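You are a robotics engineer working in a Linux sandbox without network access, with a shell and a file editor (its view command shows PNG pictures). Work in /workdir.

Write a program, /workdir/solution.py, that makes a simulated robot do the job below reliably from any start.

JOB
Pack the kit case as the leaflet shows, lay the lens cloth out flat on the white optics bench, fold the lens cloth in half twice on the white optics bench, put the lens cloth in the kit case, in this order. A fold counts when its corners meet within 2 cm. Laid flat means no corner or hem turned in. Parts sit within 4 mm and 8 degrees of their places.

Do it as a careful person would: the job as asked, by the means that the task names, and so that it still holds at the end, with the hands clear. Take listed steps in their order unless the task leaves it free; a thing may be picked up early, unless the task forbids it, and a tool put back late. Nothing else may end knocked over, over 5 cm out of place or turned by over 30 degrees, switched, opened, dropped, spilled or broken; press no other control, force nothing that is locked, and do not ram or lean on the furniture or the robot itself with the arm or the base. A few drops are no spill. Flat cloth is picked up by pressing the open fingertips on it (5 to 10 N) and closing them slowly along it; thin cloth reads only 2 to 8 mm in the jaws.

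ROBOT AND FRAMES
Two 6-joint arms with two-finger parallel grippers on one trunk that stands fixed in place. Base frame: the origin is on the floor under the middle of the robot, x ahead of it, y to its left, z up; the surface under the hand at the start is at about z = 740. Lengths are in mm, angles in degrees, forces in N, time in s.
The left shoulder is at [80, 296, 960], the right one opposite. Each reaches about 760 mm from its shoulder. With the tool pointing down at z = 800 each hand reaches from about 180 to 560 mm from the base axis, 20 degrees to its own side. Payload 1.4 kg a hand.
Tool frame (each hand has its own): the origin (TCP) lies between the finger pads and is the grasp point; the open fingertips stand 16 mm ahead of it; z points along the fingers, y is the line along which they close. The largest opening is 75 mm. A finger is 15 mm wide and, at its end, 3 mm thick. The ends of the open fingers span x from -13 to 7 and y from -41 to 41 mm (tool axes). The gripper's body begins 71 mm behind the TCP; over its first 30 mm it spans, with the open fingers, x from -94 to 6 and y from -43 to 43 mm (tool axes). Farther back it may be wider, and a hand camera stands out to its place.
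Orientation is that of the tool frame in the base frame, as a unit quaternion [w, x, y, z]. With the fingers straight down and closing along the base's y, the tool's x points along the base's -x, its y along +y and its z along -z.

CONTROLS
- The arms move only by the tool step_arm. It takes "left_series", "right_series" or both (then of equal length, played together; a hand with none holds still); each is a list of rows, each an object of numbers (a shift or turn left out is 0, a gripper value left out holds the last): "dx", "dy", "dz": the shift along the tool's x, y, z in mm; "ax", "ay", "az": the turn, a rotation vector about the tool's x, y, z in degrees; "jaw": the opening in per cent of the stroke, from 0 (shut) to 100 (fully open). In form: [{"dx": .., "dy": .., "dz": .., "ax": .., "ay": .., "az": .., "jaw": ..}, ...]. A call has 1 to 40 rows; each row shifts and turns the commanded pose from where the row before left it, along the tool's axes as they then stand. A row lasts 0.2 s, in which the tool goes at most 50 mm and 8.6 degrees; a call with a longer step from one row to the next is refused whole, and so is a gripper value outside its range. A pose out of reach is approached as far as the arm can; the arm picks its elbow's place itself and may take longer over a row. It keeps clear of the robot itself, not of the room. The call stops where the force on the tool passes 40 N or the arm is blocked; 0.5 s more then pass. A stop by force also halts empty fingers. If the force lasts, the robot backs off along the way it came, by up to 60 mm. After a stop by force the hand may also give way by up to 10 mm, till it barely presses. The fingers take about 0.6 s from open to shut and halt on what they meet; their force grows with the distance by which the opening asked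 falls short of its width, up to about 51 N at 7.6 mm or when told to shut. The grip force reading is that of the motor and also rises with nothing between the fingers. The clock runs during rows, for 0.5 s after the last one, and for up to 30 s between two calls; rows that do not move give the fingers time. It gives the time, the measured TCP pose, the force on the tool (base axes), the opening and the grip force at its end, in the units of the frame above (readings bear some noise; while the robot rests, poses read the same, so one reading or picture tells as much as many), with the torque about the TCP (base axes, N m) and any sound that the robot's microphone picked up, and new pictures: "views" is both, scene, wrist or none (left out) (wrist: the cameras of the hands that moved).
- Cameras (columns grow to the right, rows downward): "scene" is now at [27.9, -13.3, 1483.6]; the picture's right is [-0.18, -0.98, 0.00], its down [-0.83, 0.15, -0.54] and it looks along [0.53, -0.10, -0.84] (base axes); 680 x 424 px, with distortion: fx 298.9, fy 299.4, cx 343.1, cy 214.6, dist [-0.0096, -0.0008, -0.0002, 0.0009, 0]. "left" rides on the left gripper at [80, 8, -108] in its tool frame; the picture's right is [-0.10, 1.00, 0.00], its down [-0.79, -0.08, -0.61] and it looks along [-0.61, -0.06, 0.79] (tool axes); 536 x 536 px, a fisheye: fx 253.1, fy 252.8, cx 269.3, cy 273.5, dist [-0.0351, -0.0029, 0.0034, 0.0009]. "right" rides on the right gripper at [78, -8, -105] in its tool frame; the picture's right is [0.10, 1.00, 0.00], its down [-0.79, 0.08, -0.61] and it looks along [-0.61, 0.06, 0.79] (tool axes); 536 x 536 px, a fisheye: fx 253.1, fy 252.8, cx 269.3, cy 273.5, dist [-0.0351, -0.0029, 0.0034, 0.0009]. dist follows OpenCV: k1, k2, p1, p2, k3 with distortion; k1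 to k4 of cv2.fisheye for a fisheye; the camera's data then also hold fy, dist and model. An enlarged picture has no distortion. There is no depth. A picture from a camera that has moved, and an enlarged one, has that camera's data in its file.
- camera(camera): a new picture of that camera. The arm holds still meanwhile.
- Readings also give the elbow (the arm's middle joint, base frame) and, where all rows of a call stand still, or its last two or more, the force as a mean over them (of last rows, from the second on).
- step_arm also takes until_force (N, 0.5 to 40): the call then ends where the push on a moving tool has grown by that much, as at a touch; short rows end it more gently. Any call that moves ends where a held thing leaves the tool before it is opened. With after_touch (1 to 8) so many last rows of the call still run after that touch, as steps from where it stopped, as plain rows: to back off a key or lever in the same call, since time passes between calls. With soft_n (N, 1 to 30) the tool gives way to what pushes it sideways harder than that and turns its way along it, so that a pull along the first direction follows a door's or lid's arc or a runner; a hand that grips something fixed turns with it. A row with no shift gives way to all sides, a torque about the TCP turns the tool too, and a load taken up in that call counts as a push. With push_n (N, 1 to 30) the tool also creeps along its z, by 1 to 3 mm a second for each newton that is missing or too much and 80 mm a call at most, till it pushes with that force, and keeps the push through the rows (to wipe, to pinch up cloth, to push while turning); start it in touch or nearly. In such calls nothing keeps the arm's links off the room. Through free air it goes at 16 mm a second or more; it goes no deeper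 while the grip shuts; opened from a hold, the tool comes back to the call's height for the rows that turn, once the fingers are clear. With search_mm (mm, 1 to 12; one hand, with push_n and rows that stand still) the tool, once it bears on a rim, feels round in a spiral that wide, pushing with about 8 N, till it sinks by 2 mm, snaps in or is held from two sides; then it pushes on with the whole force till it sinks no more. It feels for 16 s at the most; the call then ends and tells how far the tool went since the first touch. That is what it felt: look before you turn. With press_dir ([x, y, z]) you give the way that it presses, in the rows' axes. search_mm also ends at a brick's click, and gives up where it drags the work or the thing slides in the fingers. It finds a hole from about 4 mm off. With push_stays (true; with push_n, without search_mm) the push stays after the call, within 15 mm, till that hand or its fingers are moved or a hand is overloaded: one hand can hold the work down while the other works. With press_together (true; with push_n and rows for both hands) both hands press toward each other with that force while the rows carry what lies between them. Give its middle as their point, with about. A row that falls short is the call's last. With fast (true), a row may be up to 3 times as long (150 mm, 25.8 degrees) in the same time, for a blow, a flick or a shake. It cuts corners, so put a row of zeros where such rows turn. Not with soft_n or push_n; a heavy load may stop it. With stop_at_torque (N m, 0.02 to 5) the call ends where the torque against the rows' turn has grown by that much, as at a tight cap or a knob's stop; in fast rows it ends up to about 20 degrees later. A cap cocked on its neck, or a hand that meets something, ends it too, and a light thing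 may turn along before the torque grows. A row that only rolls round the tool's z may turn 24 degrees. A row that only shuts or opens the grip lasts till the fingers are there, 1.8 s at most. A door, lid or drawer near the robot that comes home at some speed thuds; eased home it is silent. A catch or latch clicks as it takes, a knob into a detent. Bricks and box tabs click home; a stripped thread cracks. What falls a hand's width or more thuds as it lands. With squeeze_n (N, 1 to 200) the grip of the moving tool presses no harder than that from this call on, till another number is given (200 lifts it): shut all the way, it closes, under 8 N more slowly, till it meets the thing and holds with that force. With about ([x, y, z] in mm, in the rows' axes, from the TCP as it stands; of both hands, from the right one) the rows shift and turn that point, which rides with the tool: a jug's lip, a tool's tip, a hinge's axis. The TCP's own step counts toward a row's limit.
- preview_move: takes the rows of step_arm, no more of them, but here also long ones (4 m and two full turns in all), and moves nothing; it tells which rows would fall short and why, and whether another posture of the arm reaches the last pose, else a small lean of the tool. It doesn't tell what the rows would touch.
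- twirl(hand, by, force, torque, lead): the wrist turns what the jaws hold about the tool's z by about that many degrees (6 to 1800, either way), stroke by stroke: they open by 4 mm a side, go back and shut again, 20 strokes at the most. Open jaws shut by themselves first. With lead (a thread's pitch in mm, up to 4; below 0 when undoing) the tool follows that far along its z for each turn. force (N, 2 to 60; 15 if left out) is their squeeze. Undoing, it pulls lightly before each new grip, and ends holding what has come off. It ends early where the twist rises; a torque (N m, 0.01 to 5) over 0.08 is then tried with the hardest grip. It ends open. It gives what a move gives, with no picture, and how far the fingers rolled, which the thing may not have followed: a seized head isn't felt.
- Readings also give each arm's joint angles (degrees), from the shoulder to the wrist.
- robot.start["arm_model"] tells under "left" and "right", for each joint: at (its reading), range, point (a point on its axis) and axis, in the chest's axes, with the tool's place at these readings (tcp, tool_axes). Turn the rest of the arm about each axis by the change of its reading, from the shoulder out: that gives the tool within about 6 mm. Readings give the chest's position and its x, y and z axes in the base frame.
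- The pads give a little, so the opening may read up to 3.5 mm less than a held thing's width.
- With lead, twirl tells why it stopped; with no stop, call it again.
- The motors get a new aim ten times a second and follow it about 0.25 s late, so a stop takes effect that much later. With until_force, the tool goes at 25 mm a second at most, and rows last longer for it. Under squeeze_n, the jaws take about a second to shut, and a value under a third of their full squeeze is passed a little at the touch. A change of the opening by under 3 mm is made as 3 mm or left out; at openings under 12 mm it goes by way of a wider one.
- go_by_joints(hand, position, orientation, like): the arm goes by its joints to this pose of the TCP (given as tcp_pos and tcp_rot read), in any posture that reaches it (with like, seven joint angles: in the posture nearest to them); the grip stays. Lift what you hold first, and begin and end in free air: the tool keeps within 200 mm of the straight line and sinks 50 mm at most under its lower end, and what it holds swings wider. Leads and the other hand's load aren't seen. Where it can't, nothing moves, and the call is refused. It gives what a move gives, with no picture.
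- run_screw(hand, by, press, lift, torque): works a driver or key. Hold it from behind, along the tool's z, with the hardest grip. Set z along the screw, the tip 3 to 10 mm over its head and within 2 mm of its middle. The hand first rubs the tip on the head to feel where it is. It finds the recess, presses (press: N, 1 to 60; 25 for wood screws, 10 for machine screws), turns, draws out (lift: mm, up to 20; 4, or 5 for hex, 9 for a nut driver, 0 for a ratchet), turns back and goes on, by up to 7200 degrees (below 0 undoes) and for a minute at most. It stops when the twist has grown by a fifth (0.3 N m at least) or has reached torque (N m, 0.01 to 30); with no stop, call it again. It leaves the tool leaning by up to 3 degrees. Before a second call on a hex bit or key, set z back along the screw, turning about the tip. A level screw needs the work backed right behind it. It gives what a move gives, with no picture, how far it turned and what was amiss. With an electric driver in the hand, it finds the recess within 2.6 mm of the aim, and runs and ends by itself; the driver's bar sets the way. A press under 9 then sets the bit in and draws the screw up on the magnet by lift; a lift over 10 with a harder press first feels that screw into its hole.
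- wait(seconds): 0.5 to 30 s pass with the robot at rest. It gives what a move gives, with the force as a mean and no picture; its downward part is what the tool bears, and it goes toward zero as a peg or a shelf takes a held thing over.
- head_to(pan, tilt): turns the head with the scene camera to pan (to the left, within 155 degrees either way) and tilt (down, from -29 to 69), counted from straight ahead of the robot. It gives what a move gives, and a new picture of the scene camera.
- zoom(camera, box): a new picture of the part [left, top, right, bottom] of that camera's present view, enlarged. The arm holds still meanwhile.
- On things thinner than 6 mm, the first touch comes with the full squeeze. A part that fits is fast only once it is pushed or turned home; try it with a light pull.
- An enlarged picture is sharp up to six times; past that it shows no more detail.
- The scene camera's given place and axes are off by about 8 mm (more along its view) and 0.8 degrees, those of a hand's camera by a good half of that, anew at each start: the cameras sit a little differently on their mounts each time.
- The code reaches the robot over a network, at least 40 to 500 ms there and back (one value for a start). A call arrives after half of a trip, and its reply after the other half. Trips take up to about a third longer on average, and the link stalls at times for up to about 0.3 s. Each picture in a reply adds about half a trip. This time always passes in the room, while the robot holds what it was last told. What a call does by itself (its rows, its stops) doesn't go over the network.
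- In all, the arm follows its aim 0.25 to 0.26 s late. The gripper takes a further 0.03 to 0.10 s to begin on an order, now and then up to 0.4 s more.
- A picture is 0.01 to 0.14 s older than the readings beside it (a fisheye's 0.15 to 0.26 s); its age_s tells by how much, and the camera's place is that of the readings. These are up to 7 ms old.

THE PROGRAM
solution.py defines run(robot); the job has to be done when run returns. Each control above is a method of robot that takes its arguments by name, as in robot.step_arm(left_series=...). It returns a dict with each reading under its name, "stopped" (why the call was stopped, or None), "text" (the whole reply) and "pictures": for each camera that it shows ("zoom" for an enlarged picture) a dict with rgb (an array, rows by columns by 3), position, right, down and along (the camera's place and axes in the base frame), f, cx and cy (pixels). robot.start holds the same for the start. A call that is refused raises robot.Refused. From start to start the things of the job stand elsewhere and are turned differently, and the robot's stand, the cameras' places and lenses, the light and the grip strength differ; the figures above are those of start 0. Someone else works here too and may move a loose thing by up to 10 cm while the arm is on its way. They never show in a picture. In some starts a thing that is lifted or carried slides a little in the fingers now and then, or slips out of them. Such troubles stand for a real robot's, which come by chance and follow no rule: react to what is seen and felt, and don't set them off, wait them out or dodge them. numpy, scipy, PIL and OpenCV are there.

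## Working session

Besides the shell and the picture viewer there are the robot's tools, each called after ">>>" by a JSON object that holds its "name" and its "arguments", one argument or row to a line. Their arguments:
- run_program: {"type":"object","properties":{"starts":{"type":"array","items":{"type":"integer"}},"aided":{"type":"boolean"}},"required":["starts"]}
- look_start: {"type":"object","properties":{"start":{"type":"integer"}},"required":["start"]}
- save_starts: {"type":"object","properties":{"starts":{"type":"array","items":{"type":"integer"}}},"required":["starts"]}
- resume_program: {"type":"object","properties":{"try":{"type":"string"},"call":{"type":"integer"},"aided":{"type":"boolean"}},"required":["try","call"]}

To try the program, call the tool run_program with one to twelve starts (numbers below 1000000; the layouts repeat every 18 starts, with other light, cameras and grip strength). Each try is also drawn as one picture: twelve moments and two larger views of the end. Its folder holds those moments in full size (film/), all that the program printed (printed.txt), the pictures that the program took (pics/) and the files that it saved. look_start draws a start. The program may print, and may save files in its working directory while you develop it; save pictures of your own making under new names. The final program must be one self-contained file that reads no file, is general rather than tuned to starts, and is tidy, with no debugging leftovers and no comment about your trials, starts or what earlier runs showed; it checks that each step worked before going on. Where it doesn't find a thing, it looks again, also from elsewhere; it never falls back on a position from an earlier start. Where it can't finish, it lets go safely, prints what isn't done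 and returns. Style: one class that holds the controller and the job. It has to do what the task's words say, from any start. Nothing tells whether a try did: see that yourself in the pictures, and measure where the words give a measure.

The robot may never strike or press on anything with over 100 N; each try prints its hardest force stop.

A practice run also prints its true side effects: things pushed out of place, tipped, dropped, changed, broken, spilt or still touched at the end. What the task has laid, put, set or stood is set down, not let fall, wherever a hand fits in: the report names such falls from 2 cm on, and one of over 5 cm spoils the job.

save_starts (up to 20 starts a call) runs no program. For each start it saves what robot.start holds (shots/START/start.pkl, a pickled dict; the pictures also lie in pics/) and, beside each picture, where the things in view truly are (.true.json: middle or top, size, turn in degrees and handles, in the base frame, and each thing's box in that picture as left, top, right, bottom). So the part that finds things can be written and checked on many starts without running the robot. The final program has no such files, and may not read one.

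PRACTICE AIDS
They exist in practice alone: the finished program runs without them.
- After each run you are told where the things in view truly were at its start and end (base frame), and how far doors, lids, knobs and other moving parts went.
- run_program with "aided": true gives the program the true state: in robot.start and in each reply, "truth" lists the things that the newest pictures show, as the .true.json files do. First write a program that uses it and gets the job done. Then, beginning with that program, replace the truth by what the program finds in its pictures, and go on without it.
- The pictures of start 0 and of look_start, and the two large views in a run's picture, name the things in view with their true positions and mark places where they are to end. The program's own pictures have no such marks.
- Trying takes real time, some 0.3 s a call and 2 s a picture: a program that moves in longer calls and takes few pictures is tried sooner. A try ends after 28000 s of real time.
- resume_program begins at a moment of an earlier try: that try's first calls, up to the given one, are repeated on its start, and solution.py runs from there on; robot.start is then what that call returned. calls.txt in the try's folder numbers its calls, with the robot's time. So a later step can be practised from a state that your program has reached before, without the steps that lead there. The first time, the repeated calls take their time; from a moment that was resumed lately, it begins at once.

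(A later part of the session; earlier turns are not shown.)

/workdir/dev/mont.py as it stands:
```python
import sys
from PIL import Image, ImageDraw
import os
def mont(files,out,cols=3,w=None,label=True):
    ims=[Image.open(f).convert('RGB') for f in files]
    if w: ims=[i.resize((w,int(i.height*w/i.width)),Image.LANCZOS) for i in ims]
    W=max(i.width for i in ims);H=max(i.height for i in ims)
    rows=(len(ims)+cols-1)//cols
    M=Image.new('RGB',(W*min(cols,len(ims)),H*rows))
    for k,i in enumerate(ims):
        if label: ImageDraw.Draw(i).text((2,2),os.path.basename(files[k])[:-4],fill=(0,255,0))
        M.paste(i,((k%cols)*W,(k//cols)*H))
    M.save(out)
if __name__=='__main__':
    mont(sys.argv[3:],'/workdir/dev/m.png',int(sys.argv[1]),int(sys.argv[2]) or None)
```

```bash
cd /workdir && sed -n 68,106p src/10_core.py; cat src/30_find.py
```

```text
        half = size / 2 * np.clip((np.ptp(pixels, axis=0) / size).max(), 1 / 7, 1)
        middle = np.clip((pixels.min(0) + pixels.max(0)) / 2, half, size - half)
        edges = [int(round(v)) for v in np.r_[middle - half, middle + half]]
        return self.view(self.call("zoom", camera="scene", box=edges), "scene", "zoom")

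    # ------------------------------------------------------------------ the filter

    PLAY = np.array([1.0, 1.0, 1.0, 0.25, 0.25, 0.25])

    def reset(self, name, spread):
        """Starts the six error terms of this name anew."""
        if name not in self.slots:
            self.slots[name] = np.arange(6) + len(self.mean)
            self.mean, self.cov = np.pad(self.mean, (0, 6)), np.pad(self.cov, (0, 6))
        slot = self.slots[name]
        self.mean[slot] = self.cov[slot] = self.cov[:, slot] = 0
        self.doubt(name, spread)

    def doubt(self, name, spread):
        slot = self.slots[name]
        self.cov[slot, slot] += np.square(spread)

    def belief(self):
        return self.mean.copy(), self.cov.copy(), dict(self.things), dict(self.slots)

    def restore(self, belief):
        self.mean, self.cov, self.things, self.slots = (item.copy() for item in belief)

    def forget_play(self, hand, travel):
        """What the arm's model leaves unexplained holds only near the posture where it was seen."""
        slot, kept = self.slots[hand + " play"], np.exp(-travel / 0.7)
        self.mean[slot] *= kept
        self.cov[slot] *= kept
        self.cov[:, slot] *= kept
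        self.doubt(hand + " play", self.PLAY * np.sqrt(1 - kept ** 2))

    def put(self, name, pose, spread, parent=None):
        """Notes that a thing is about at this pose, and rides with a hand or another thing if given."""
        self.things[name] = (parent, inverse(self.pose(parent)) @ pose)

    # ------------------------------------------------------------------ finding things

    def find_pattern(self, pattern, corner, down):
        """The pose on the bench in which a brightness pattern fits the scene best, and its correlation.

        In the thing's own frame, the pattern's rows begin at corner and follow each other along down.
        """
        shades = np.array([list(map(float, row)) for row in pattern.split()])
        rows, columns = np.indices(shades.shape).reshape(2, -1, 1) + 0.5
        cells = corner + 30 * rows * down - 30 * columns * np.array([0, 1, 0])
        shades = unit(shades.ravel() - shades.mean())
        image = blur(self.scene["rgb"].min(2), 2.5)
        best = (-1, np.array([550, 0, BENCH]), 0)
        for step, count, yaws in ((16, 20, (-20, -7, 7, 20)), (3, 6, range(-8, 9, 2))):
            _, middle, facing = best
            spots = middle + grid(np.arange(-count, count), np.arange(-2 * count, 2 * count), 0).reshape(-1, 3) * step
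            for yaw in facing + np.array(yaws):
                seen = sample(image, self.project(self.scene, spots[:, None] + cells @ turn(UP * yaw).T))
                seen -= seen.mean(1, keepdims=True)
                score = seen @ shades / np.hypot(length(seen), 8 * np.sqrt(len(cells)))
                best = max(best, (score.max(), spots[score.argmax()], yaw), key=lambda entry: entry[0])
        return frame(best[1], turn(UP * best[2])), best[0]

    def find_front_edge(self):
        """Walks from the case toward the robot till the bench's white ends."""
        case = self.place("case")
        view = self.close_up(box((150, case[0]), (case[1] + 150, case[1] + 500), (BENCH,)))
        xs = np.arange(case[0], 150, -1.0)
        pixels = self.project(view, grid(xs, case[1] + np.arange(150, 500, 5)))
        profile = np.percentile(sample(view["rgb"].min(2), pixels), 70, axis=1)
        return xs[np.argmax(np.r_[profile[:-1] < 0.8 * np.median(profile[:80]), True])]

    def spot(self, name):
        """Places on the bench where the scene picture shows something like this part, the likeliest first."""
        points = grid(np.arange(190, 860, 3), np.arange(-720, 720, 3), BENCH + 0.6 * HEIGHT[name])
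        pixels = self.project(self.scene, points)
        like, blue, dark = (sample(coloured(self.scene, key), pixels, 0) for key in (name, "camera", "lens"))
        free = np.all([length((points - self.place(other))[..., :2]) > 28 * (other != name) for other in self.things], 0)
        like = free & (like if name in CAPS else blue | dark)
        gaudy = free & sample(self.scene["hsv"][1] > 0.3, pixels, 0) & ~like
        score = blur(like, 2.5) - 1.5 * blur(like, 10) - blur(gaudy, 10)
        peaks = (score == ndimage.maximum_filter(score, 13)) & (score > 0.12) & in_picture(self.scene, pixels)
        score += blur(blue, 5) * {"camera": 2, "lens": -1}.get(name, 0)
        spots = points[peaks][np.argsort(-score[peaks])]
        return [at_height(point, BENCH) for point in spots if not self.hidden(self.scene, point)]

    def find_part(self, name):
        """Looks for a part that stands on the bench, and checks its outline in an enlarged picture."""
        for spot in self.spot(name)[:4]:
            view = self.close_up(spot + box((-50, 50), (-50, 50), (0, 50)))
            trials = []
            for yaw in (0, 30, 60) if name == "camera" else (0,):
                self.put(name, frame(spot, turn(UP * yaw)), [5, 5, 0, 0, 0, 15 * (name == "camera")])
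                before = self.belief()
                trials.append((self.observe(view, [name], 3).get(name, 0), self.belief()))
                self.restore(before)
            share, belief = max(trials, key=lambda trial: trial[0])
            if share > 0.76:
                self.restore(belief)
                return True
        self.things.pop(name, None)
        return False

    def find_case(self):
        case, _ = self.find_pattern(CASE_PRINT, np.array([178, 135, 30]), np.array([-1, 0, 0]))
        view = self.close_up(apply(case, 1.25 * SHAPES["case"][0]))
        if "case" in self.things and self.observe(view, ["case"]).get("case", 0) > 0.7:
            return True
        self.put("case", case, [6, 6, 0, 0, 0, 3])
        return self.observe(view, ["case"], 4).get("case", 0) > 0.6

    def look_for(self, *names):
        """Finds the leaflet, the case and these parts, turning the head elsewhere if need be."""
        self.park(SIDE)
        missing = ["case", *names]
        for aside in (0, -250, 250, -100):
            self.face([480, aside, BENCH])
            leaflet, fit = self.find_pattern(LEAFLET_PRINT, 298 * LEAFLET_SLOPE + [0, 210, 0], -LEAFLET_SLOPE)
            if fit > 0.6:
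                self.leaflet = leaflet
            if self.leaflet is not None and self.find_case():
                missing = [name for name in missing if name != "case" and not self.find_part(name)]
            if not missing:
                return
        raise Setback("not found: " + ", ".join(missing))

    def survey(self):
        """Finds all things and learns the errors of both arms."""
        self.look_for(*PARTS)
        self.front_edge = self.find_front_edge()
        for hand in SIDE:
            self.park(set(SIDE) - {hand})
            self.calibrate(hand)

    def calibrate(self, hand):
        """Shows a hand's camera the things from several poses, from which the filter learns the arm's errors."""
        side = SIDE[hand]
        middle = np.mean([self.place(name) for name in self.things], 0)
        middle[0] = min(middle[0], self.leaflet[0, 3] - 80, 480)
        bearing = heading(middle - SHOULDER * [1, side, 1])
        known = 0
        for back, height, swing, tilt, roll in ((110, 900, 0, 10, 0), (130, 870, 40, 20, 0), (60, 870, -20, 25, 12),
                                                (150, 850, 10, 0, -12), (50, 920, 45, 15, 10)):
            yaw = bearing + side * swing
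            pose = frame(at_height(middle - back * toward(yaw), height), tool_axes(yaw, tilt, roll))
            while slack(hand, pose) < 20 and pose[0, 3] > 250:
                pose = shifted(pose, -10 * toward(bearing))
            view = self.view(self.travel({hand: [pose]}, rest=1, views="wrist"), hand)
            before = self.belief()
            shares = self.observe(view, starts=6 if known < 2 else 2)
            if known or sum(shares.get(name, 0) > 0.7 for name in self.things) >= min(3, len(self.things)):
                known += 1
            else:
                self.restore(before)
        if known < 2:
            raise Setback("the %s hand's camera did not recognise the things" % hand)
```

```bash
cd /workdir && cat src/40_pack.py
```

```text
    # ------------------------------------------------------------------ packing the parts

    TILTS = (12, 22, 32, 42)

    def seat(self, name):
        base, place = SEATS[name]
        return self.pose(base) @ frame(place)

    def holding(self, name, goal):
        """The pose of the hand that holds a part when the part is at the goal."""
        return goal @ inverse(self.pose(name)) @ self.pose(self.things[name][0])

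    def ease(self, hand, pose, body, ignore):
        """How comfortably a hand gets down to this pose; below 0 it cannot."""
        leeway = min(self.leeway(hand, pose), self.leeway(hand, shifted(pose, 60 * UP)))
        if leeway < 0:
            return -1
        room = min(self.clearance(apply(pose, body) + lift * UP, ignore) for lift in (0, 25, 60))
        swing = abs(wrap(heading(pose[:3, 1]) - 90 - np.degrees(joints(hand, pose)[0])))
        return -1 if room < 1 else 100 + min(leeway, 30) + 4 * min(room, 12) - 0.3 * swing

    def best_turn(self, hand, name, in_hand, goal):
        """The goal, turned as the part's symmetry allows so that it suits the hand best, and how well it does."""
        body, ignore = self.hand_points(hand, WIDTH[name] + 14), (name, "case", SEATS[name][0])
        goals = [goal @ frame(axes=turn(UP * yaw)) for yaw in range(0, 360, 90 if name == "camera" else 15)]
        scores = [self.ease(hand, option @ inverse(in_hand), body, ignore) for option in goals]
        return goals[np.argmax(scores)], max(scores)

    def choose_grasp(self, hand, name, goal):
        """The tool pose in which to grasp a standing part so that it can be set down at the goal, or None."""
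        part = self.pose(name)
        body = self.hand_points(hand, WIDTH[name] + 22)
        options = []
        for yaw in heading(part[:3, 0]) + np.arange(0, 360, 90 if name == "camera" else 15):
            for tilt in self.TILTS:
                axes = tool_axes(yaw, tilt)
                position = part[:3, 3] - axes @ [-2, 0, 8]
                position[2] = part[2, 3] + (3 if name in CAPS else 25) - (axes @ [7, 0, 16])[2]
                if slack(hand, frame(position, axes)) > -19:
                    options.append((self.ease(hand, frame(position, axes), body, (name,)), frame(position, axes), tilt))
        options = sorted((option for option in options if option[0] > 0), key=lambda option: -option[0])
        best, best_score = None, 0
        for wanted in self.TILTS:
            for score, grasp, tilt in [option for option in options if option[2] == wanted][:1]:
                at_goal = self.best_turn(hand, name, inverse(grasp) @ part, goal)[1]
                if at_goal > 0 and score + at_goal - 0.7 * tilt > best_score:
                    best, best_score = grasp, score + at_goal - 0.7 * tilt
        return best

    def route(self, hand, target, body, ignore, floor):
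        """Poses on the straight way to the target, each as low as the things below it and the floor allow."""
        start = self.pose(hand)
        count = int(max(length(np.array(gap(start, target))) / [25, 8])) + 2
        poses = [blend(start, target, share) for share in np.linspace(0, 1, count)]
        heights = []
        for pose in poses:
            points, z = apply(pose, body) - pose[2, 3] * UP, floor
            while self.clearance(points + z * UP, ignore) < 20 and z < floor + 75:
                z += 5
            heights.append(z)
        heights = ndimage.maximum_filter1d(heights, 3)
        poses = [frame(at_height(pose[:3, 3], z), pose[:3, :3]) for pose, z in zip(poses, heights)]
        for pose in poses[1:-1]:
            while pose[0, 3] > 300 and (self.clearance(apply(pose, body), self.things) < 15 or slack(hand, pose) < -17):
                pose[0, 3] -= 10
        return poses + [target]

    def pick(self, hand, name, grasp):
        """Grasps a standing part, watching it with the hand's camera on the way down."""
        offset, wide = inverse(self.pose(name)) @ grasp, WIDTH[name] + 22
        hover = shifted(grasp, 60 * UP)
        way = self.route(hand, hover, self.hand_points(hand, wide), (), max(hover[2, 3], min(self.place(hand)[2], 880)))
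        for lift in (60, 32, 0):
            target = shifted(self.pose(name) @ offset, lift * UP)
            if lift == 60:
                reply = self.travel({hand: way}, jaw=wide, rest=1, views="wrist")
            else:
                reply = self.travel({hand: [target]}, pace=10, relative=lift == 0, rest=1, views="wrist")
            self.doubt(name, [0.7, 0.7, 0, 0, 0, 0])
            if self.observe(self.view(reply, hand), starts=2 * (lift == 60)).get(name, 0) < 0.5:
                raise Setback("the %s is not where it was" % name)
        if self.place(hand)[2] - target[2, 3] > 5:
            raise Setback("the hand did not get down to the " + name)
        self.grip([hand], WIDTH[name] + 12, WIDTH[name] + 4, 0, 0, squeeze_n=30)
        if abs(self.opening(hand) - WIDTH[name] + 1.5) > 4:
            raise Setback("the %s was not grasped squarely" % name)
        in_hand = inverse(self.pose(hand)) @ self.pose(name)
        in_hand[:3, :3], in_hand[1, 3] = offset[:3, :3].T, 0
        self.put(name, self.pose(hand) @ in_hand, [1.5, 1, 2, 1.5, 1.5, 0.5], hand)
        reply = self.rise([hand], self.place(hand)[2] + 15, pace=8, rest=1, views="wrist")
        self.observe(self.view(reply, hand), starts=2)
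        self.check_hold(hand, name)

    def check_hold(self, hand, name):
        if self.opening(hand) < WIDTH[name] - 4.5:
            raise Setback("the %s slipped in the fingers" % name)

    def carry(self, hand, name, goal):
        """Carries a part, low over the bench, to a goal pose."""
        in_hand = inverse(self.pose(hand)) @ self.pose(name)
        load = apply(in_hand, np.r_[ring(20, 0), ring(10, 0), ring(20, HEIGHT[name])])
        body = np.r_[self.hand_points(hand, WIDTH[name]), load]
        floor = self.place(hand)[2] - self.place(name)[2] + BENCH + 14
        self.travel({hand: self.route(hand, self.holding(name, goal), body, (name,), floor)}, pace=26)
        self.check_hold(hand, name)

    def inspect_hold(self, hand, name):
        """Sees from two sides how a part sits in the fingers, and that the case is where it was."""
        for spread in (1, 6):
            self.doubt(name, spread * np.array([1, 1, 1.5, 1.5, 1.5, 0.3]))
            views = self.picture(hand), self.close_up(self.place(name) + box((-70, 70), (-120, 120), (-30, 50)))
            near, far = (self.observe(view, starts=2 * spread) for view in views)
            self.check_hold(hand, name)
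            if min(near.get(name, 0), far.get(name, 1), max(near.get("case", 0), far.get("case", 0))) > 0.6:
                return
        raise Setback("the %s or the case is not as expected" % name)

    def touch_down(self, hand, name, goal):
        """Lowers a held part to a pose. Friction bends the way alike each time, so a miss is aimed off."""
        pose, bias = self.holding(name, goal), np.zeros(3)
        for _ in range(5):
            self.go(hand, shifted(pose, bias + 11 * UP), shifted(pose, bias - UP), pace=4)
            self.check_hold(hand, name)
            miss = (self.place(name) - goal[:3, 3]) * [1, 1, 0]
            if length(miss) < 0.8:
                break
            bias -= 0.7 * miss

    def release(self, hand, name, pose, parent=None):
        self.grip([hand], WIDTH[name] + 4, WIDTH[name] + 14)
        self.put(name, pose, [1.5, 1.5, 1.5, 2, 2, 2] if parent else [2, 2, 0, 0, 0, 3], parent)
        self.rise([hand], self.place(hand)[2] + 55, pace=12)

    def insert(self, hand, name):
        """Brings a held part over its seat, lowers it in and lets go."""
        goal = self.best_turn(hand, name, inverse(self.pose(hand)) @ self.pose(name), self.seat(name))[0]
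        turned, depth = inverse(self.seat(name)) @ goal, DEPTH[name]
        self.carry(hand, name, shifted(goal, (depth + 22) * UP))
        for attempt in range(6):
            self.inspect_hold(hand, name)
            goal = self.seat(name) @ turned
            self.touch_down(hand, name, shifted(goal, depth * UP + 1.3 * (attempt > 1) * toward(90 * attempt)))
            foot = (inverse(self.pose(hand)) @ self.pose(name))[:3, 3]
            home = shifted(self.pose(hand), (goal[2, 3] - self.place(name)[2]) * UP)
            if name in CAPS:
                self.listen(name, self.press({hand: shifted(home, 2 * UP)}, foot, [9, 9, 1]))
                break
            self.go(hand, shifted(home, (depth - 12) * UP), pace=3, relative=True)
            if self.place(name)[2] - goal[2, 3] < depth - 6:
                self.go(hand, home, pace=4, relative=True)
                self.press({hand: home}, foot, [3, 0.5])
                break
            self.travel({hand: [shifted(home, (depth + 16) * UP)]}, pace=6)
        else:
            raise Setback("the %s did not go in" % name)
        self.check_hold(hand, name)
        self.release(hand, name, goal, SEATS[name][0])

    def listen(self, cap, reply):
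        if any(sound in str(reply.get("heard")) for sound in ("snap", "click")):
            self.clicked.add(cap)

    def press_home(self, name, forces, aside=(0, 0, 0)):
        """Presses on a part's top with shut fingertips, harder and harder, till it clicks."""
        hand, tip = "right", np.array([4, 0, 16])
        top = apply(self.pose(name), HEIGHT[name] * UP) + aside
        for tilt in (10, 15, 20, 25, 30):
            axes = tool_axes(heading(top - SHOULDER * [1, -1, 1]), tilt)
            pose = frame(top - axes @ tip, axes)
            if self.leeway(hand, pose) > 20:
                break
        self.travel({hand: [shifted(pose, 35 * UP)]}, jaw=0, rest=2)
        self.travel({hand: [shifted(pose, 6 * UP)]}, pace=8, relative=True)
        for force in forces:
            reply = self.press({hand: pose}, tip, [force], rest=1)
            self.listen(name, reply)
            if reply["stopped"] or name in self.clicked:
                break
        if self.aim_known[hand]:
            self.press({hand: pose}, tip, [force / 2, 0])
        self.rise([hand], top[2] + 55, pace=12)

    def misfit(self, name):
        """How far a part is seen to be from its seat, in mm."""
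        self.doubt(name, [1, 1, 1, 2, 2, 1])
        seat = self.seat(name)[:3, 3]
        axes = tool_axes(heading(seat - SHOULDER * [1, -1, 1]), 22)
        reply = self.travel({"right": [frame(at_height(seat, BENCH + 135), axes)]}, jaw=70, rest=1, views="wrist")
        views = self.view(reply, "right"), self.close_up(seat + box((-70, 70), (-110, 110), (0, 50)))
        if max([self.observe(view, starts=2).get(name, 0) for view in views]) < 0.6:
            return np.inf
        offset = inverse(self.seat(name)) @ self.pose(name)
        return length(apply(offset, HEIGHT[name] * UP) - HEIGHT[name] * UP)

    def free_spot(self, name):
        """A place on the bench for a part, in easy reach of both hands."""
        spots = grid(np.arange(self.front_edge + 50, 500, 20), np.arange(-100, 101, 20)).reshape(-1, 3)
        return max(spots, key=lambda p: min(self.clearance(p[None], (name,)), 70) - 0.1 * length(p[:2] - [380, -20]))

    def set_down(self, hand, name, spot):
        """Stands a held part on the bench."""
        goal = self.best_turn(hand, name, inverse(self.pose(hand)) @ self.pose(name), spot)[0]
        self.carry(hand, name, shifted(goal, 14 * UP))
        self.go(hand, self.holding(name, shifted(goal, -3 * UP)), pace=4)
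        self.release(hand, name, goal)

    def fetch(self, name):
        """Takes a part into the right hand; the left hand first brings it within reach if need be."""
        grasp = self.choose_grasp("right", name, self.seat(name))
        if grasp is None:
            spot = frame(self.free_spot(name), turn(UP * 40))
            grasp = self.choose_grasp("left", name, spot)
            if grasp is None:
                raise Setback("no hand can grasp the " + name)
            self.park(["right"])
            self.pick("left", name, grasp)
            self.set_down("left", name, spot)
            self.look_for(name)
            grasp = self.choose_grasp("right", name, self.seat(name))
            if grasp is None:
                raise Setback("the right hand cannot grasp the " + name)
        self.pick("right", name, grasp)

    def pack(self, name):
        """Gets one part into its seat and sees that it is there."""
        if name not in self.things:
            self.look_for(name)
        if length(self.place(name) - self.seat(name)[:3, 3]) > 7:
            self.fetch(name)
            self.insert("right", name)
        misfit = self.misfit(name)
        for attempt in range(4):
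            if misfit > 8 or misfit < 3 and (name in self.clicked or name not in CAPS):
                break
            forces = (3, 10, 15, 20, 24, 27) if name in CAPS else (3, 8)
            self.press_home(name, forces, 5 * (attempt > 0) * toward(120 * attempt))
            misfit = self.misfit(name)
        if misfit > 3 and name not in self.clicked:
            raise Setback("the %s is not in its seat" % name)

    def recover(self, name):
        """Frees the hands after a setback with a part, and forgets where it was."""
        hand = self.things.get(name, [None])[0]
        if hand in SIDE and self.opening(hand) > WIDTH[name] - 9:
            self.rise([hand], BENCH + 100, pace=8)
            self.set_down(hand, name, frame(self.free_spot(name)))
        self.things.pop(name, None)
        for hand in SIDE:
            if self.place(hand)[2] < BENCH + 120:
                self.grip([hand], 52, 52)
                self.rise([hand], BENCH + 130, pace=15)
```

```bash
cd /workdir && cat exp/e21.py exp/e22.py exp/e25.py; cat dev/mk.sh dev/v.sh; ls dev exp; cat dev/devmix.py 2>/dev/null
```

```text
def fold1(k):
    q=quad(k); a=heading(q[2]-q[3])-90; y=np.mean(q,0)[1]; W=length(q[2]-q[3])/2-13+13
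    grasp(k,{h:(t-13*toward(a+90*SIDE[h]),a+180,a-90*SIDE[h],d,2) for h,t,d in zip(SIDE,q[2:],(20,20))})
    r=k.lead({h:[(np.array([x,y+SIDE[h]*w,z]),-90*SIDE[h]) for x,w,z in ((322,W,752),(280,W,765),(265,W,850))] for h in SIDE},pace=15,views='wrist'); k.cl('drawn',[X+100,Y,740],190); tips(k)
    far={h:k.corner_near([k.view(r,h)],[480,y+147*SIDE[h],740],45*SIDE[h],80) for h in SIDE}; say('NOTE far',far)
    def way(*w):
        b=heading(far[L]-far[R])-90; m=(far[L]+far[R])/2
        return {h:[(at_height(m-d*toward(b)+SIDE[h]*half*toward(b+90),740+z),b-90*SIDE[h]) for d,half,z in w] for h in SIDE}
    r=k.lead(way((160,W,135),(100,W,105)),pace=20,rest=1,views='wrist'); k.cl('pre',[420,Y,740],150)
    for h in SIDE:
        v=k.view(r,h); k.wf(v,'pre'); c=k.corner_near([v],far[h],45*SIDE[h],40); say('NOTE moved',h,c,far[h])
        if c is not None: far[h]=c
    r=k.lead(way((60,W,55),(32,W,20),(17,W-2,9)),pace=12,views='wrist'); k.wf(k.view(r,L),'down'); k.wf(k.view(r,R),'down'); k.cl('down',[420,Y,740],150); tips(k)
    k.let_go({h:0 for h in SIDE}); k.park(SIDE); k.top('fold1',[420,Y,740],125)
def main(k):
    k.resume('020_start4',247); fold1(k)
def fold2(k):
    q=quad(k); m=(q[0]+q[2])/2; g=(q[1]+q[3])/2; along=unit(m-g); a=heading(q[0]-q[2])
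    grasp(k,{L:(m,a+90,a,35,4,0,52)}); k.cl('held',[420,Y+60,740],150); st=k.tip(L)
    r=k.lead({L:[(st+10*UP,a),(st+25*along+110*UP,a)]},pace=15); st=k.tip(L); q=quad(k); ends=[q[1],q[3]]
    def way(*w):
        g=np.mean(ends,0); b=heading(ends[0]-ends[1]); return {L:[(at_height(g+d*toward(b+90),740+z),b) for d,z in w]}
    r=k.lead(way((160,125),(110,100)),pace=20,rest=1,views='wrist'); v=k.view(r,L); k.wf(v,'pre'); k.cl('pre',[420,Y+60,740],150)
    for w in ((72,58),(48,26)):
        for i,o in enumerate((-45,-135)):
            c=k.corner_near([v],ends[i],o,40); say('NOTE moved',c,ends[i])
            if c is not None: ends[i]=c.tip
        r=k.lead(way(w),pace=15,rest=1,views='wrist'); v=k.view(r,L); k.wf(v,'down')
    r=k.lead(way((32,13)),pace=15,views='wrist'); k.wf(k.view(r,L),'down'); k.cl('down',[420,Y+30,740],120); tips(k)
    k.let_go({L:heading(ends[0]-ends[1])-90}); k.park(SIDE); k.top('fold2',[420,Y+10,740],110)
def main(k):
    k.resume('030_start4',264); fold2(k)
def stow(k):
    q=quad(k); m=(q[1]+q[3])/2; a=heading(q[1]-q[3])
    grasp(k,{R:(m,a-90,a,40,8,0,54)}); k.cl('held',[420,Y,740],120); st=k.tip(R)
    T=apply(k.pose('case'),TRAY); b=heading(k.pose('case')[:3,0]); side=toward(b+90)
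    k.lead({R:[(st+12*UP,a),(st-20*side+120*UP,a),(st-30*side+185*UP,b),(T+60*side+180*UP,b)]},pace=20,rest=2); k.cl('over',T+60*UP,130)
    r=k.lead({R:[(T+60*side+125*UP,b),(T+30*side+85*UP,b)]},pace=12,views='wrist'); k.wf(k.view(r,R),'touch')
    r=k.lead({R:[(T-15*side+30*UP,b),(T-35*side+10*UP,b)]},pace=12,views='wrist'); k.wf(k.view(r,R),'down')
    k.let_go({R:b-90}); k.park(SIDE); k.top('stowed',T,125)
def main(k):
    k.resume('037_start4',283); stow(k)
#!/bin/bash
cd /workdir; if [ $# = 0 ]; then cat src/[0-9]*.py > solution.py; else cat src/[0-9]*.py exp/dev.py "$@" > solution.py; fi; python3 -m py_compile solution.py; python3 -m pyflakes solution.py 2>/dev/null | grep -v redefin | head
#!/bin/bash
# v.sh [run prefix] [cols] [width]: montage of c*.png + CLOTH lines of the newest run
cd /workdir; rm -f dev/m.png; d=$(ls -d runs/${1}* | tail -1); echo $d; grep -E "CLOTH|Error|SETB|REACH|stopped|File|NOTE" $d/out.txt | cut -c1-170; python3 dev/mont.py ${2:-4} ${3:-400} $d/c[0-9]*.png 2>/dev/null
dev:
a1.pkl
a1.py
a2.py
a3.pkl
a3.py
a4.pkl
a4.py
a5.py
a6.pkl
a6.py
a7.py
c1.py
ed.py
kin0.py
lib.py
m.png
m0.png
m1.png
mk.sh
mont.py
o1.txt
summ.py
t1.py
t2.py
t3.py
t4.py
t5.py
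tips.py
v.sh
vis0.py

exp:
base.py
c.py
dev.py
e1.py
e10.py
e11.py
e12.py
e13.py
e14.py
e15.py
e16.py
e17.py
e18.py
e19.py
e2.py
e20.py
e21.py
e22.py
e23.py
e24.py
e25.py
e3.py
e4.py
e5.py
e6.py
e7.py
e8.py
e9.py
```

```bash
cd /workdir && cat exp/dev.py exp/e5.py dev/ed.py dev/lib.py
```

```text
import pickle, time, traceback
np.set_printoptions(precision=1, suppress=True, linewidth=200)
_LOG = open('out.txt', 'w')
def say(*a):
    _LOG.write(' '.join(('%.2f' % x if isinstance(x, float) else str(x)) for x in a) + '\n'); _LOG.flush()
TN = {'case': 'kit case', 'camera': 'vision camera', 'lens': 'camera lens', 'dust cap': 'dust cap', 'lens cap': 'lens cap'}
class Dev(KitPacker):
    def __init__(s, robot):
        s.log = []; s.T = {}; s.npic = 0; s.t0 = time.time()
        s.note('start', {}, robot.start)
        if 'scene' not in robot.start.get('pictures', {}): robot.start.setdefault('pictures', {})['scene'] = {}
        super().__init__(robot)
    def note(s, name, args, r):
        for t in r.get('truth') or []:
            if 'centre' in t or 'bench' in t['name']: s.T[t['name']] = t
        s.log.append(dict(name=name, args=args, r=r))
    def state(s): return pickle.dumps({k: v for k, v in s.__dict__.items() if k not in ('robot', 'log', 'reply', 'scene')} | {'scene': {k: v for k, v in s.scene.items() if k not in ('hsv', 'shades', 'rgb')}})
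    def call(s, control, **a):
        s.log[-1]['state'] = s.state()
        r = super().call(control, **a); s.note(control, a, r)
        n = len(s.log) - 1
        if control == 'step_arm':
            for h in SIDE:
                if h + '_series' in a:
                    p = s.pose(h); z = p[:3, 2]
                    say(n, 't%.0f/%.0f' % (r['t'], time.time() - s.t0), h[0], p[:3, 3], 'yaw %.0f tilt %.0f' % (heading(p[:3, 1]) - 90, np.degrees(np.arccos(-z[2]))), 'F', np.array(r[h + '_contact_force']).round().astype(int), 'op %.1f' % r[h + '_opening'],
                        ' '.join('%s=%s' % (k[:5], v) for k, v in a.items() if 'series' not in k and k not in ('press_dir', 'views')), 'REACH' * any('out of reach' in k for k in r), (r['stopped'] or '')[:60], r.get('heard', ''))
        else: say(n, control, a)
        return r
    def errors(s, names):
        return {n: (apply(s.pose(n), UP * HEIGHT[n] / 2) - s.T[TN[n]]['centre']).round(1).tolist() for n in names if n in s.things and TN[n] in s.T}
    def observe(s, view, names=None, starts=0):
        h = view['camera']; a = s.pose(h) if h in SIDE else None
        o = super().observe(view, names, starts)
        say('    obs', h[0], ' '.join('%s%d' % (k.replace('dust cap', 'Y').replace('lens cap', 'R')[:3], 100 * v) for k, v in o.items()), np.r_[gap(a, s.pose(h))] if h in SIDE else '')
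        return o
    def resume(s, run, n):
        L = pickle.load(open('/workdir/runs/%s/log.pkl' % run, 'rb')); st = pickle.loads(L[n]['state']); st.pop('t0'); st.pop('npic')
        s.log = [dict(name='pad', r={})] * n + s.log
        s.__dict__.update(st); s.scene['rgb'] = np.zeros((424, 680, 3), np.uint8)
    def save(s):
        s.log[-1]['state'] = s.state(); pickle.dump(s.log, open('log.pkl', 'wb'))
def run(robot):
    k = Dev(robot)
    try: main(k)
    except Exception: say(traceback.format_exc()); print('EXC')
    finally: k.save()
def _cl(s, tag='', at=None, half=230):
    at = np.array([420, 60, 740.]) if at is None else np.array(at, float)
    v = s.close_up(at + box((-half, half), (-half, half), (0,))); t = s.T['lens cloth']; s.npic += 1
    im = v['rgb'][..., ::-1].copy(); cv2.putText(im, '%d %s' % (len(s.log) - 1, tag), (5, 22), 0, .8, (255, 0, 0), 2); cv2.imwrite('c%02d.png' % s.npic, im)
    c = np.array(t['own_corners']) + (s.place('case') - s.T['kit case']['centre']) * [1, 1, 0]
    say('CLOTH', len(s.log) - 1, tag, c.round().astype(int).tolist(), t['lies_open'], t['top_z'], 'sides', length(c - np.roll(c, -1, 0)).round(), {k: v for k, v in t.items() if k not in ('name', 'centre', 'corners', 'top_z', 'own_corners', 'lies_open', 'box')} or '')
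    return c
Dev.cl = _cl
def _w(s, hand, tag='', half=65):
    c = s.project(s.view(s.robot.start, hand) if 0 else s.picture(hand), s.tip(hand)).astype(int).tolist() if 0 else [265 if hand == 'left' else 273, 265]
    v = s.view(s.call('zoom', camera=hand, box=[c[0] - half, c[1] - half, c[0] + half, c[1] + half]), hand, 'zoom'); s.npic += 1
    im = cv2.resize(v['rgb'][..., ::-1], (680, 680))[128:552].copy(); cv2.putText(im, '%d %s' % (len(s.log) - 1, tag), (5, 42), 0, 1.2, (255, 0, 0), 2); cv2.imwrite('c%02d.png' % s.npic, im)
Dev.w = _w
def _wf(s, v, tag=''):
    im = cv2.resize(v['rgb'][..., ::-1], (680, 680))[20:444].copy(); s.npic += 1; cv2.putText(im, '%d %s' % (len(s.log) - 1, tag), (5, 42), 0, 1.2, (255, 120, 0), 2); cv2.imwrite('c%02d.png' % s.npic, im)
Dev.wf = _wf
def _top(s, tag, at, half=170):
    c = s.cl(tag, at, half); v = s.view(s.log[-1]['r'], 'scene', 'zoom'); sc = 212 / half
    P = grid(at[0] - (np.arange(424) - 212) / sc, at[1] - (np.arange(680) - 340) / sc, 744); u = s.project(v, P).astype(np.float32)
    im = cv2.remap(v['rgb'][..., ::-1].copy(), u[..., 0], u[..., 1], cv2.INTER_CUBIC)
    for i, p in enumerate(c): cv2.circle(im, (int(340 - (p[1] - at[1]) * sc), int(212 - (p[0] - at[0]) * sc)), 3, [(255, 0, 0), (0, 255, 0), (255, 255, 0), (255, 0, 255)][i], -1)
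    cv2.putText(im, '%d %s' % (len(s.log) - 1, tag), (5, 22), 0, .8, (255, 0, 0), 2); cv2.imwrite('c%02d.png' % s.npic, im); return c
Dev.top = _top
def main(k):
    k.survey()
    for n in PARTS:
        for attempt in range(3):
            say('==',n)
            try: k.pack(n); break
            except Setback as e: say('SETBACK',e,k.T[TN[n]]['centre'],k.T[TN[n]]['tilt']); k.recover(n)
        else: return
    print(k.clicked)
_m=Dev.misfit
def misfit(s,n):
    v=_m(s,n); say('  misfit',n,float(v),(inverse(s.seat(n))@s.pose(n))[:3,3]); return v
Dev.misfit=misfit
def sub(f,*pairs):
    p='/workdir/src/'+f if not f.startswith('/') else f; s=open(p).read()
    for a,b in zip(pairs[::2],pairs[1::2]):
        assert s.count(a)==1,(s.count(a),a[:80]); s=s.replace(a,b)
    open(p,'w').write(s)
def meth(f,name,new):
    """replace a whole def (method or function) by new text"""
    import re
    p='/workdir/src/'+f if not f.startswith('/') else f; s=open(p).read()
    m=re.search(r'^( *)(@staticmethod\n *)?def %s\('%name,s,re.M); ind=m.group(1)
    e=re.compile(r'\n\n+(?= {0,%d}\S)'%len(ind)).search(s,m.end())
    end=e.start() if e else len(s.rstrip('\n'))
    s=s[:m.start()]+new.strip('\n')+s[end:] if new.strip() else s[:m.start()]+s[e.end() if e else len(s):]
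    open(p,'w').write(s)
import glob
def S(*pairs):
    """replace unique text in whichever src file has it"""
    for a,b in zip(pairs[::2],pairs[1::2]):
        fs=[f for f in glob.glob('/workdir/src/[0-9]*.py') if a in open(f).read()]; assert len(fs)==1,(fs,a[:80]); sub(fs[0],a,b)
def M(name,new):
    fs=[f for f in glob.glob('/workdir/src/[0-9]*.py') if 'def %s('%name in open(f).read()]; assert len(fs)==1,(fs,name); meth(fs[0],name,new)
import glob, pickle, os, time, sys
os.environ['OMP_NUM_THREADS']=os.environ['OPENBLAS_NUM_THREADS']='1'
_src=''.join(open(f).read() for f in sorted(glob.glob('/workdir/src/[0-9]*.py')))
open('/tmp/_sol.py','w').write(_src)
exec(compile(_src,'/tmp/_sol.py','exec'))
np.set_printoptions(precision=1,suppress=True,linewidth=170)
TN={'case':'kit case','camera':'vision camera','lens':'camera lens','dust cap':'dust cap','lens cap':'lens cap'}
def load(d):
    log=pickle.load(open(d+'/log.pkl','rb')); T={}
    for n,r in log:
        for t in r.get('truth') or []:
            if 'centre' in t or 'bench' in t['name']: T.setdefault(t['name'],t)
    return log,T
class Fake:
    Refused=ValueError
    def __init__(s,start): s.start=start; s.next=None
    def any(s): return s.next
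def feed(k,r): k.robot.next=r; k.call('any')
def overlay(k,view,names=None,z=2):
    names=names or list(k.things)+list(SIDE)
    im=cv2.resize(view['rgb'],None,fx=z,fy=z,interpolation=cv2.INTER_CUBIC)
    o,P,_,_=k.outline(view,names,k.mean)
    for i,n in enumerate(names):
        for u in k.project(view,apply(k.pose(n),P[o==i])): cv2.circle(im,(int(((u[0]+.5)*z-.5)*16),int(((u[1]+.5)*z-.5)*16)),14,(0,255,0),-1,cv2.LINE_AA,4)
    return im
def show(ims,cols=3,out='/workdir/dev/m.png'):
    H=max(i.shape[0] for i in ims);W=max(i.shape[1] for i in ims); cols=min(cols,len(ims))
    M=np.zeros((H*((len(ims)+cols-1)//cols),W*cols,3),np.uint8)
    for j,i in enumerate(ims): M[j//cols*H:,j%cols*W:][:i.shape[0],:i.shape[1]]=i if i.ndim==3 else i[...,None]
    cv2.imwrite(out,M[...,::-1])
def whisk(k,view,names=None,z=2,gain=8,reach=4):
    names=names or list(k.things)+list(SIDE)
    im=cv2.resize(view['rgb'],None,fx=z,fy=z,interpolation=cv2.INTER_CUBIC)
    o,P,D,K=k.outline(view,names,k.mean); px=lambda u:tuple(int(((c+.5)*z-.5)*16) for c in u)
    for i,n in enumerate(names):
        if not (o==i).any(): continue
        u=k.project(view,apply(k.pose(n),P[o==i])); nn=unit(k.project(view,apply(k.pose(n),P[o==i]+.1*D[o==i]))-u)[:,::-1]*[1,-1]
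        off,ok=k.find_edges(view,u,nn,K[o==i],np.full(len(u),float(reach)))
        for a,b,c,d in zip(u,nn,off,ok):
            if d: cv2.line(im,px(a),px(a+b*c*gain),(0,255,0),1,cv2.LINE_AA,4)
            else: cv2.circle(im,px(a),18,(0,0,255),-1,cv2.LINE_AA,4)
    return im
def L(run): return pickle.load(open(glob.glob('/workdir/runs/'+run+'/log.pkl')[0],'rb'))
def at(log,n):
    """controller as it was right after call n returned (before any observe)"""
    k=KitPacker.__new__(KitPacker); k.robot=Fake(None); k.__dict__.update(pickle.loads(log[n-1]['state']))
    k.reply=[e['r'] for e in log[:n] if 'left_tcp_pos' in e['r']][-1]; feed(k,log[n]['r'])
    sc=[e['r'] for e in log[:n+1] if e['r'].get('pictures',{}).get('scene')]
    if sc: k.scene=k.view(sc[-1],'scene')
    p=log[n]['r'].get('pictures',{})
    return k,[k.view(log[n]['r'],'scene' if c=='zoom' else c,c) for c in p]
def truth(log,n,name):
    for e in log[n::-1]:
        for t in e['r'].get('truth') or []:
            if t['name']==TN.get(name,name) and 'centre' in t: return t
def crop(k,v,im,name,z,half=110):
    u=(k.project(v,apply(k.pose(name),UP*HEIGHT[name]/2))*z).astype(int); return cv2.getRectSubPix(im,(2*half,2*half),(float(u[0]),float(u[1])))
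```

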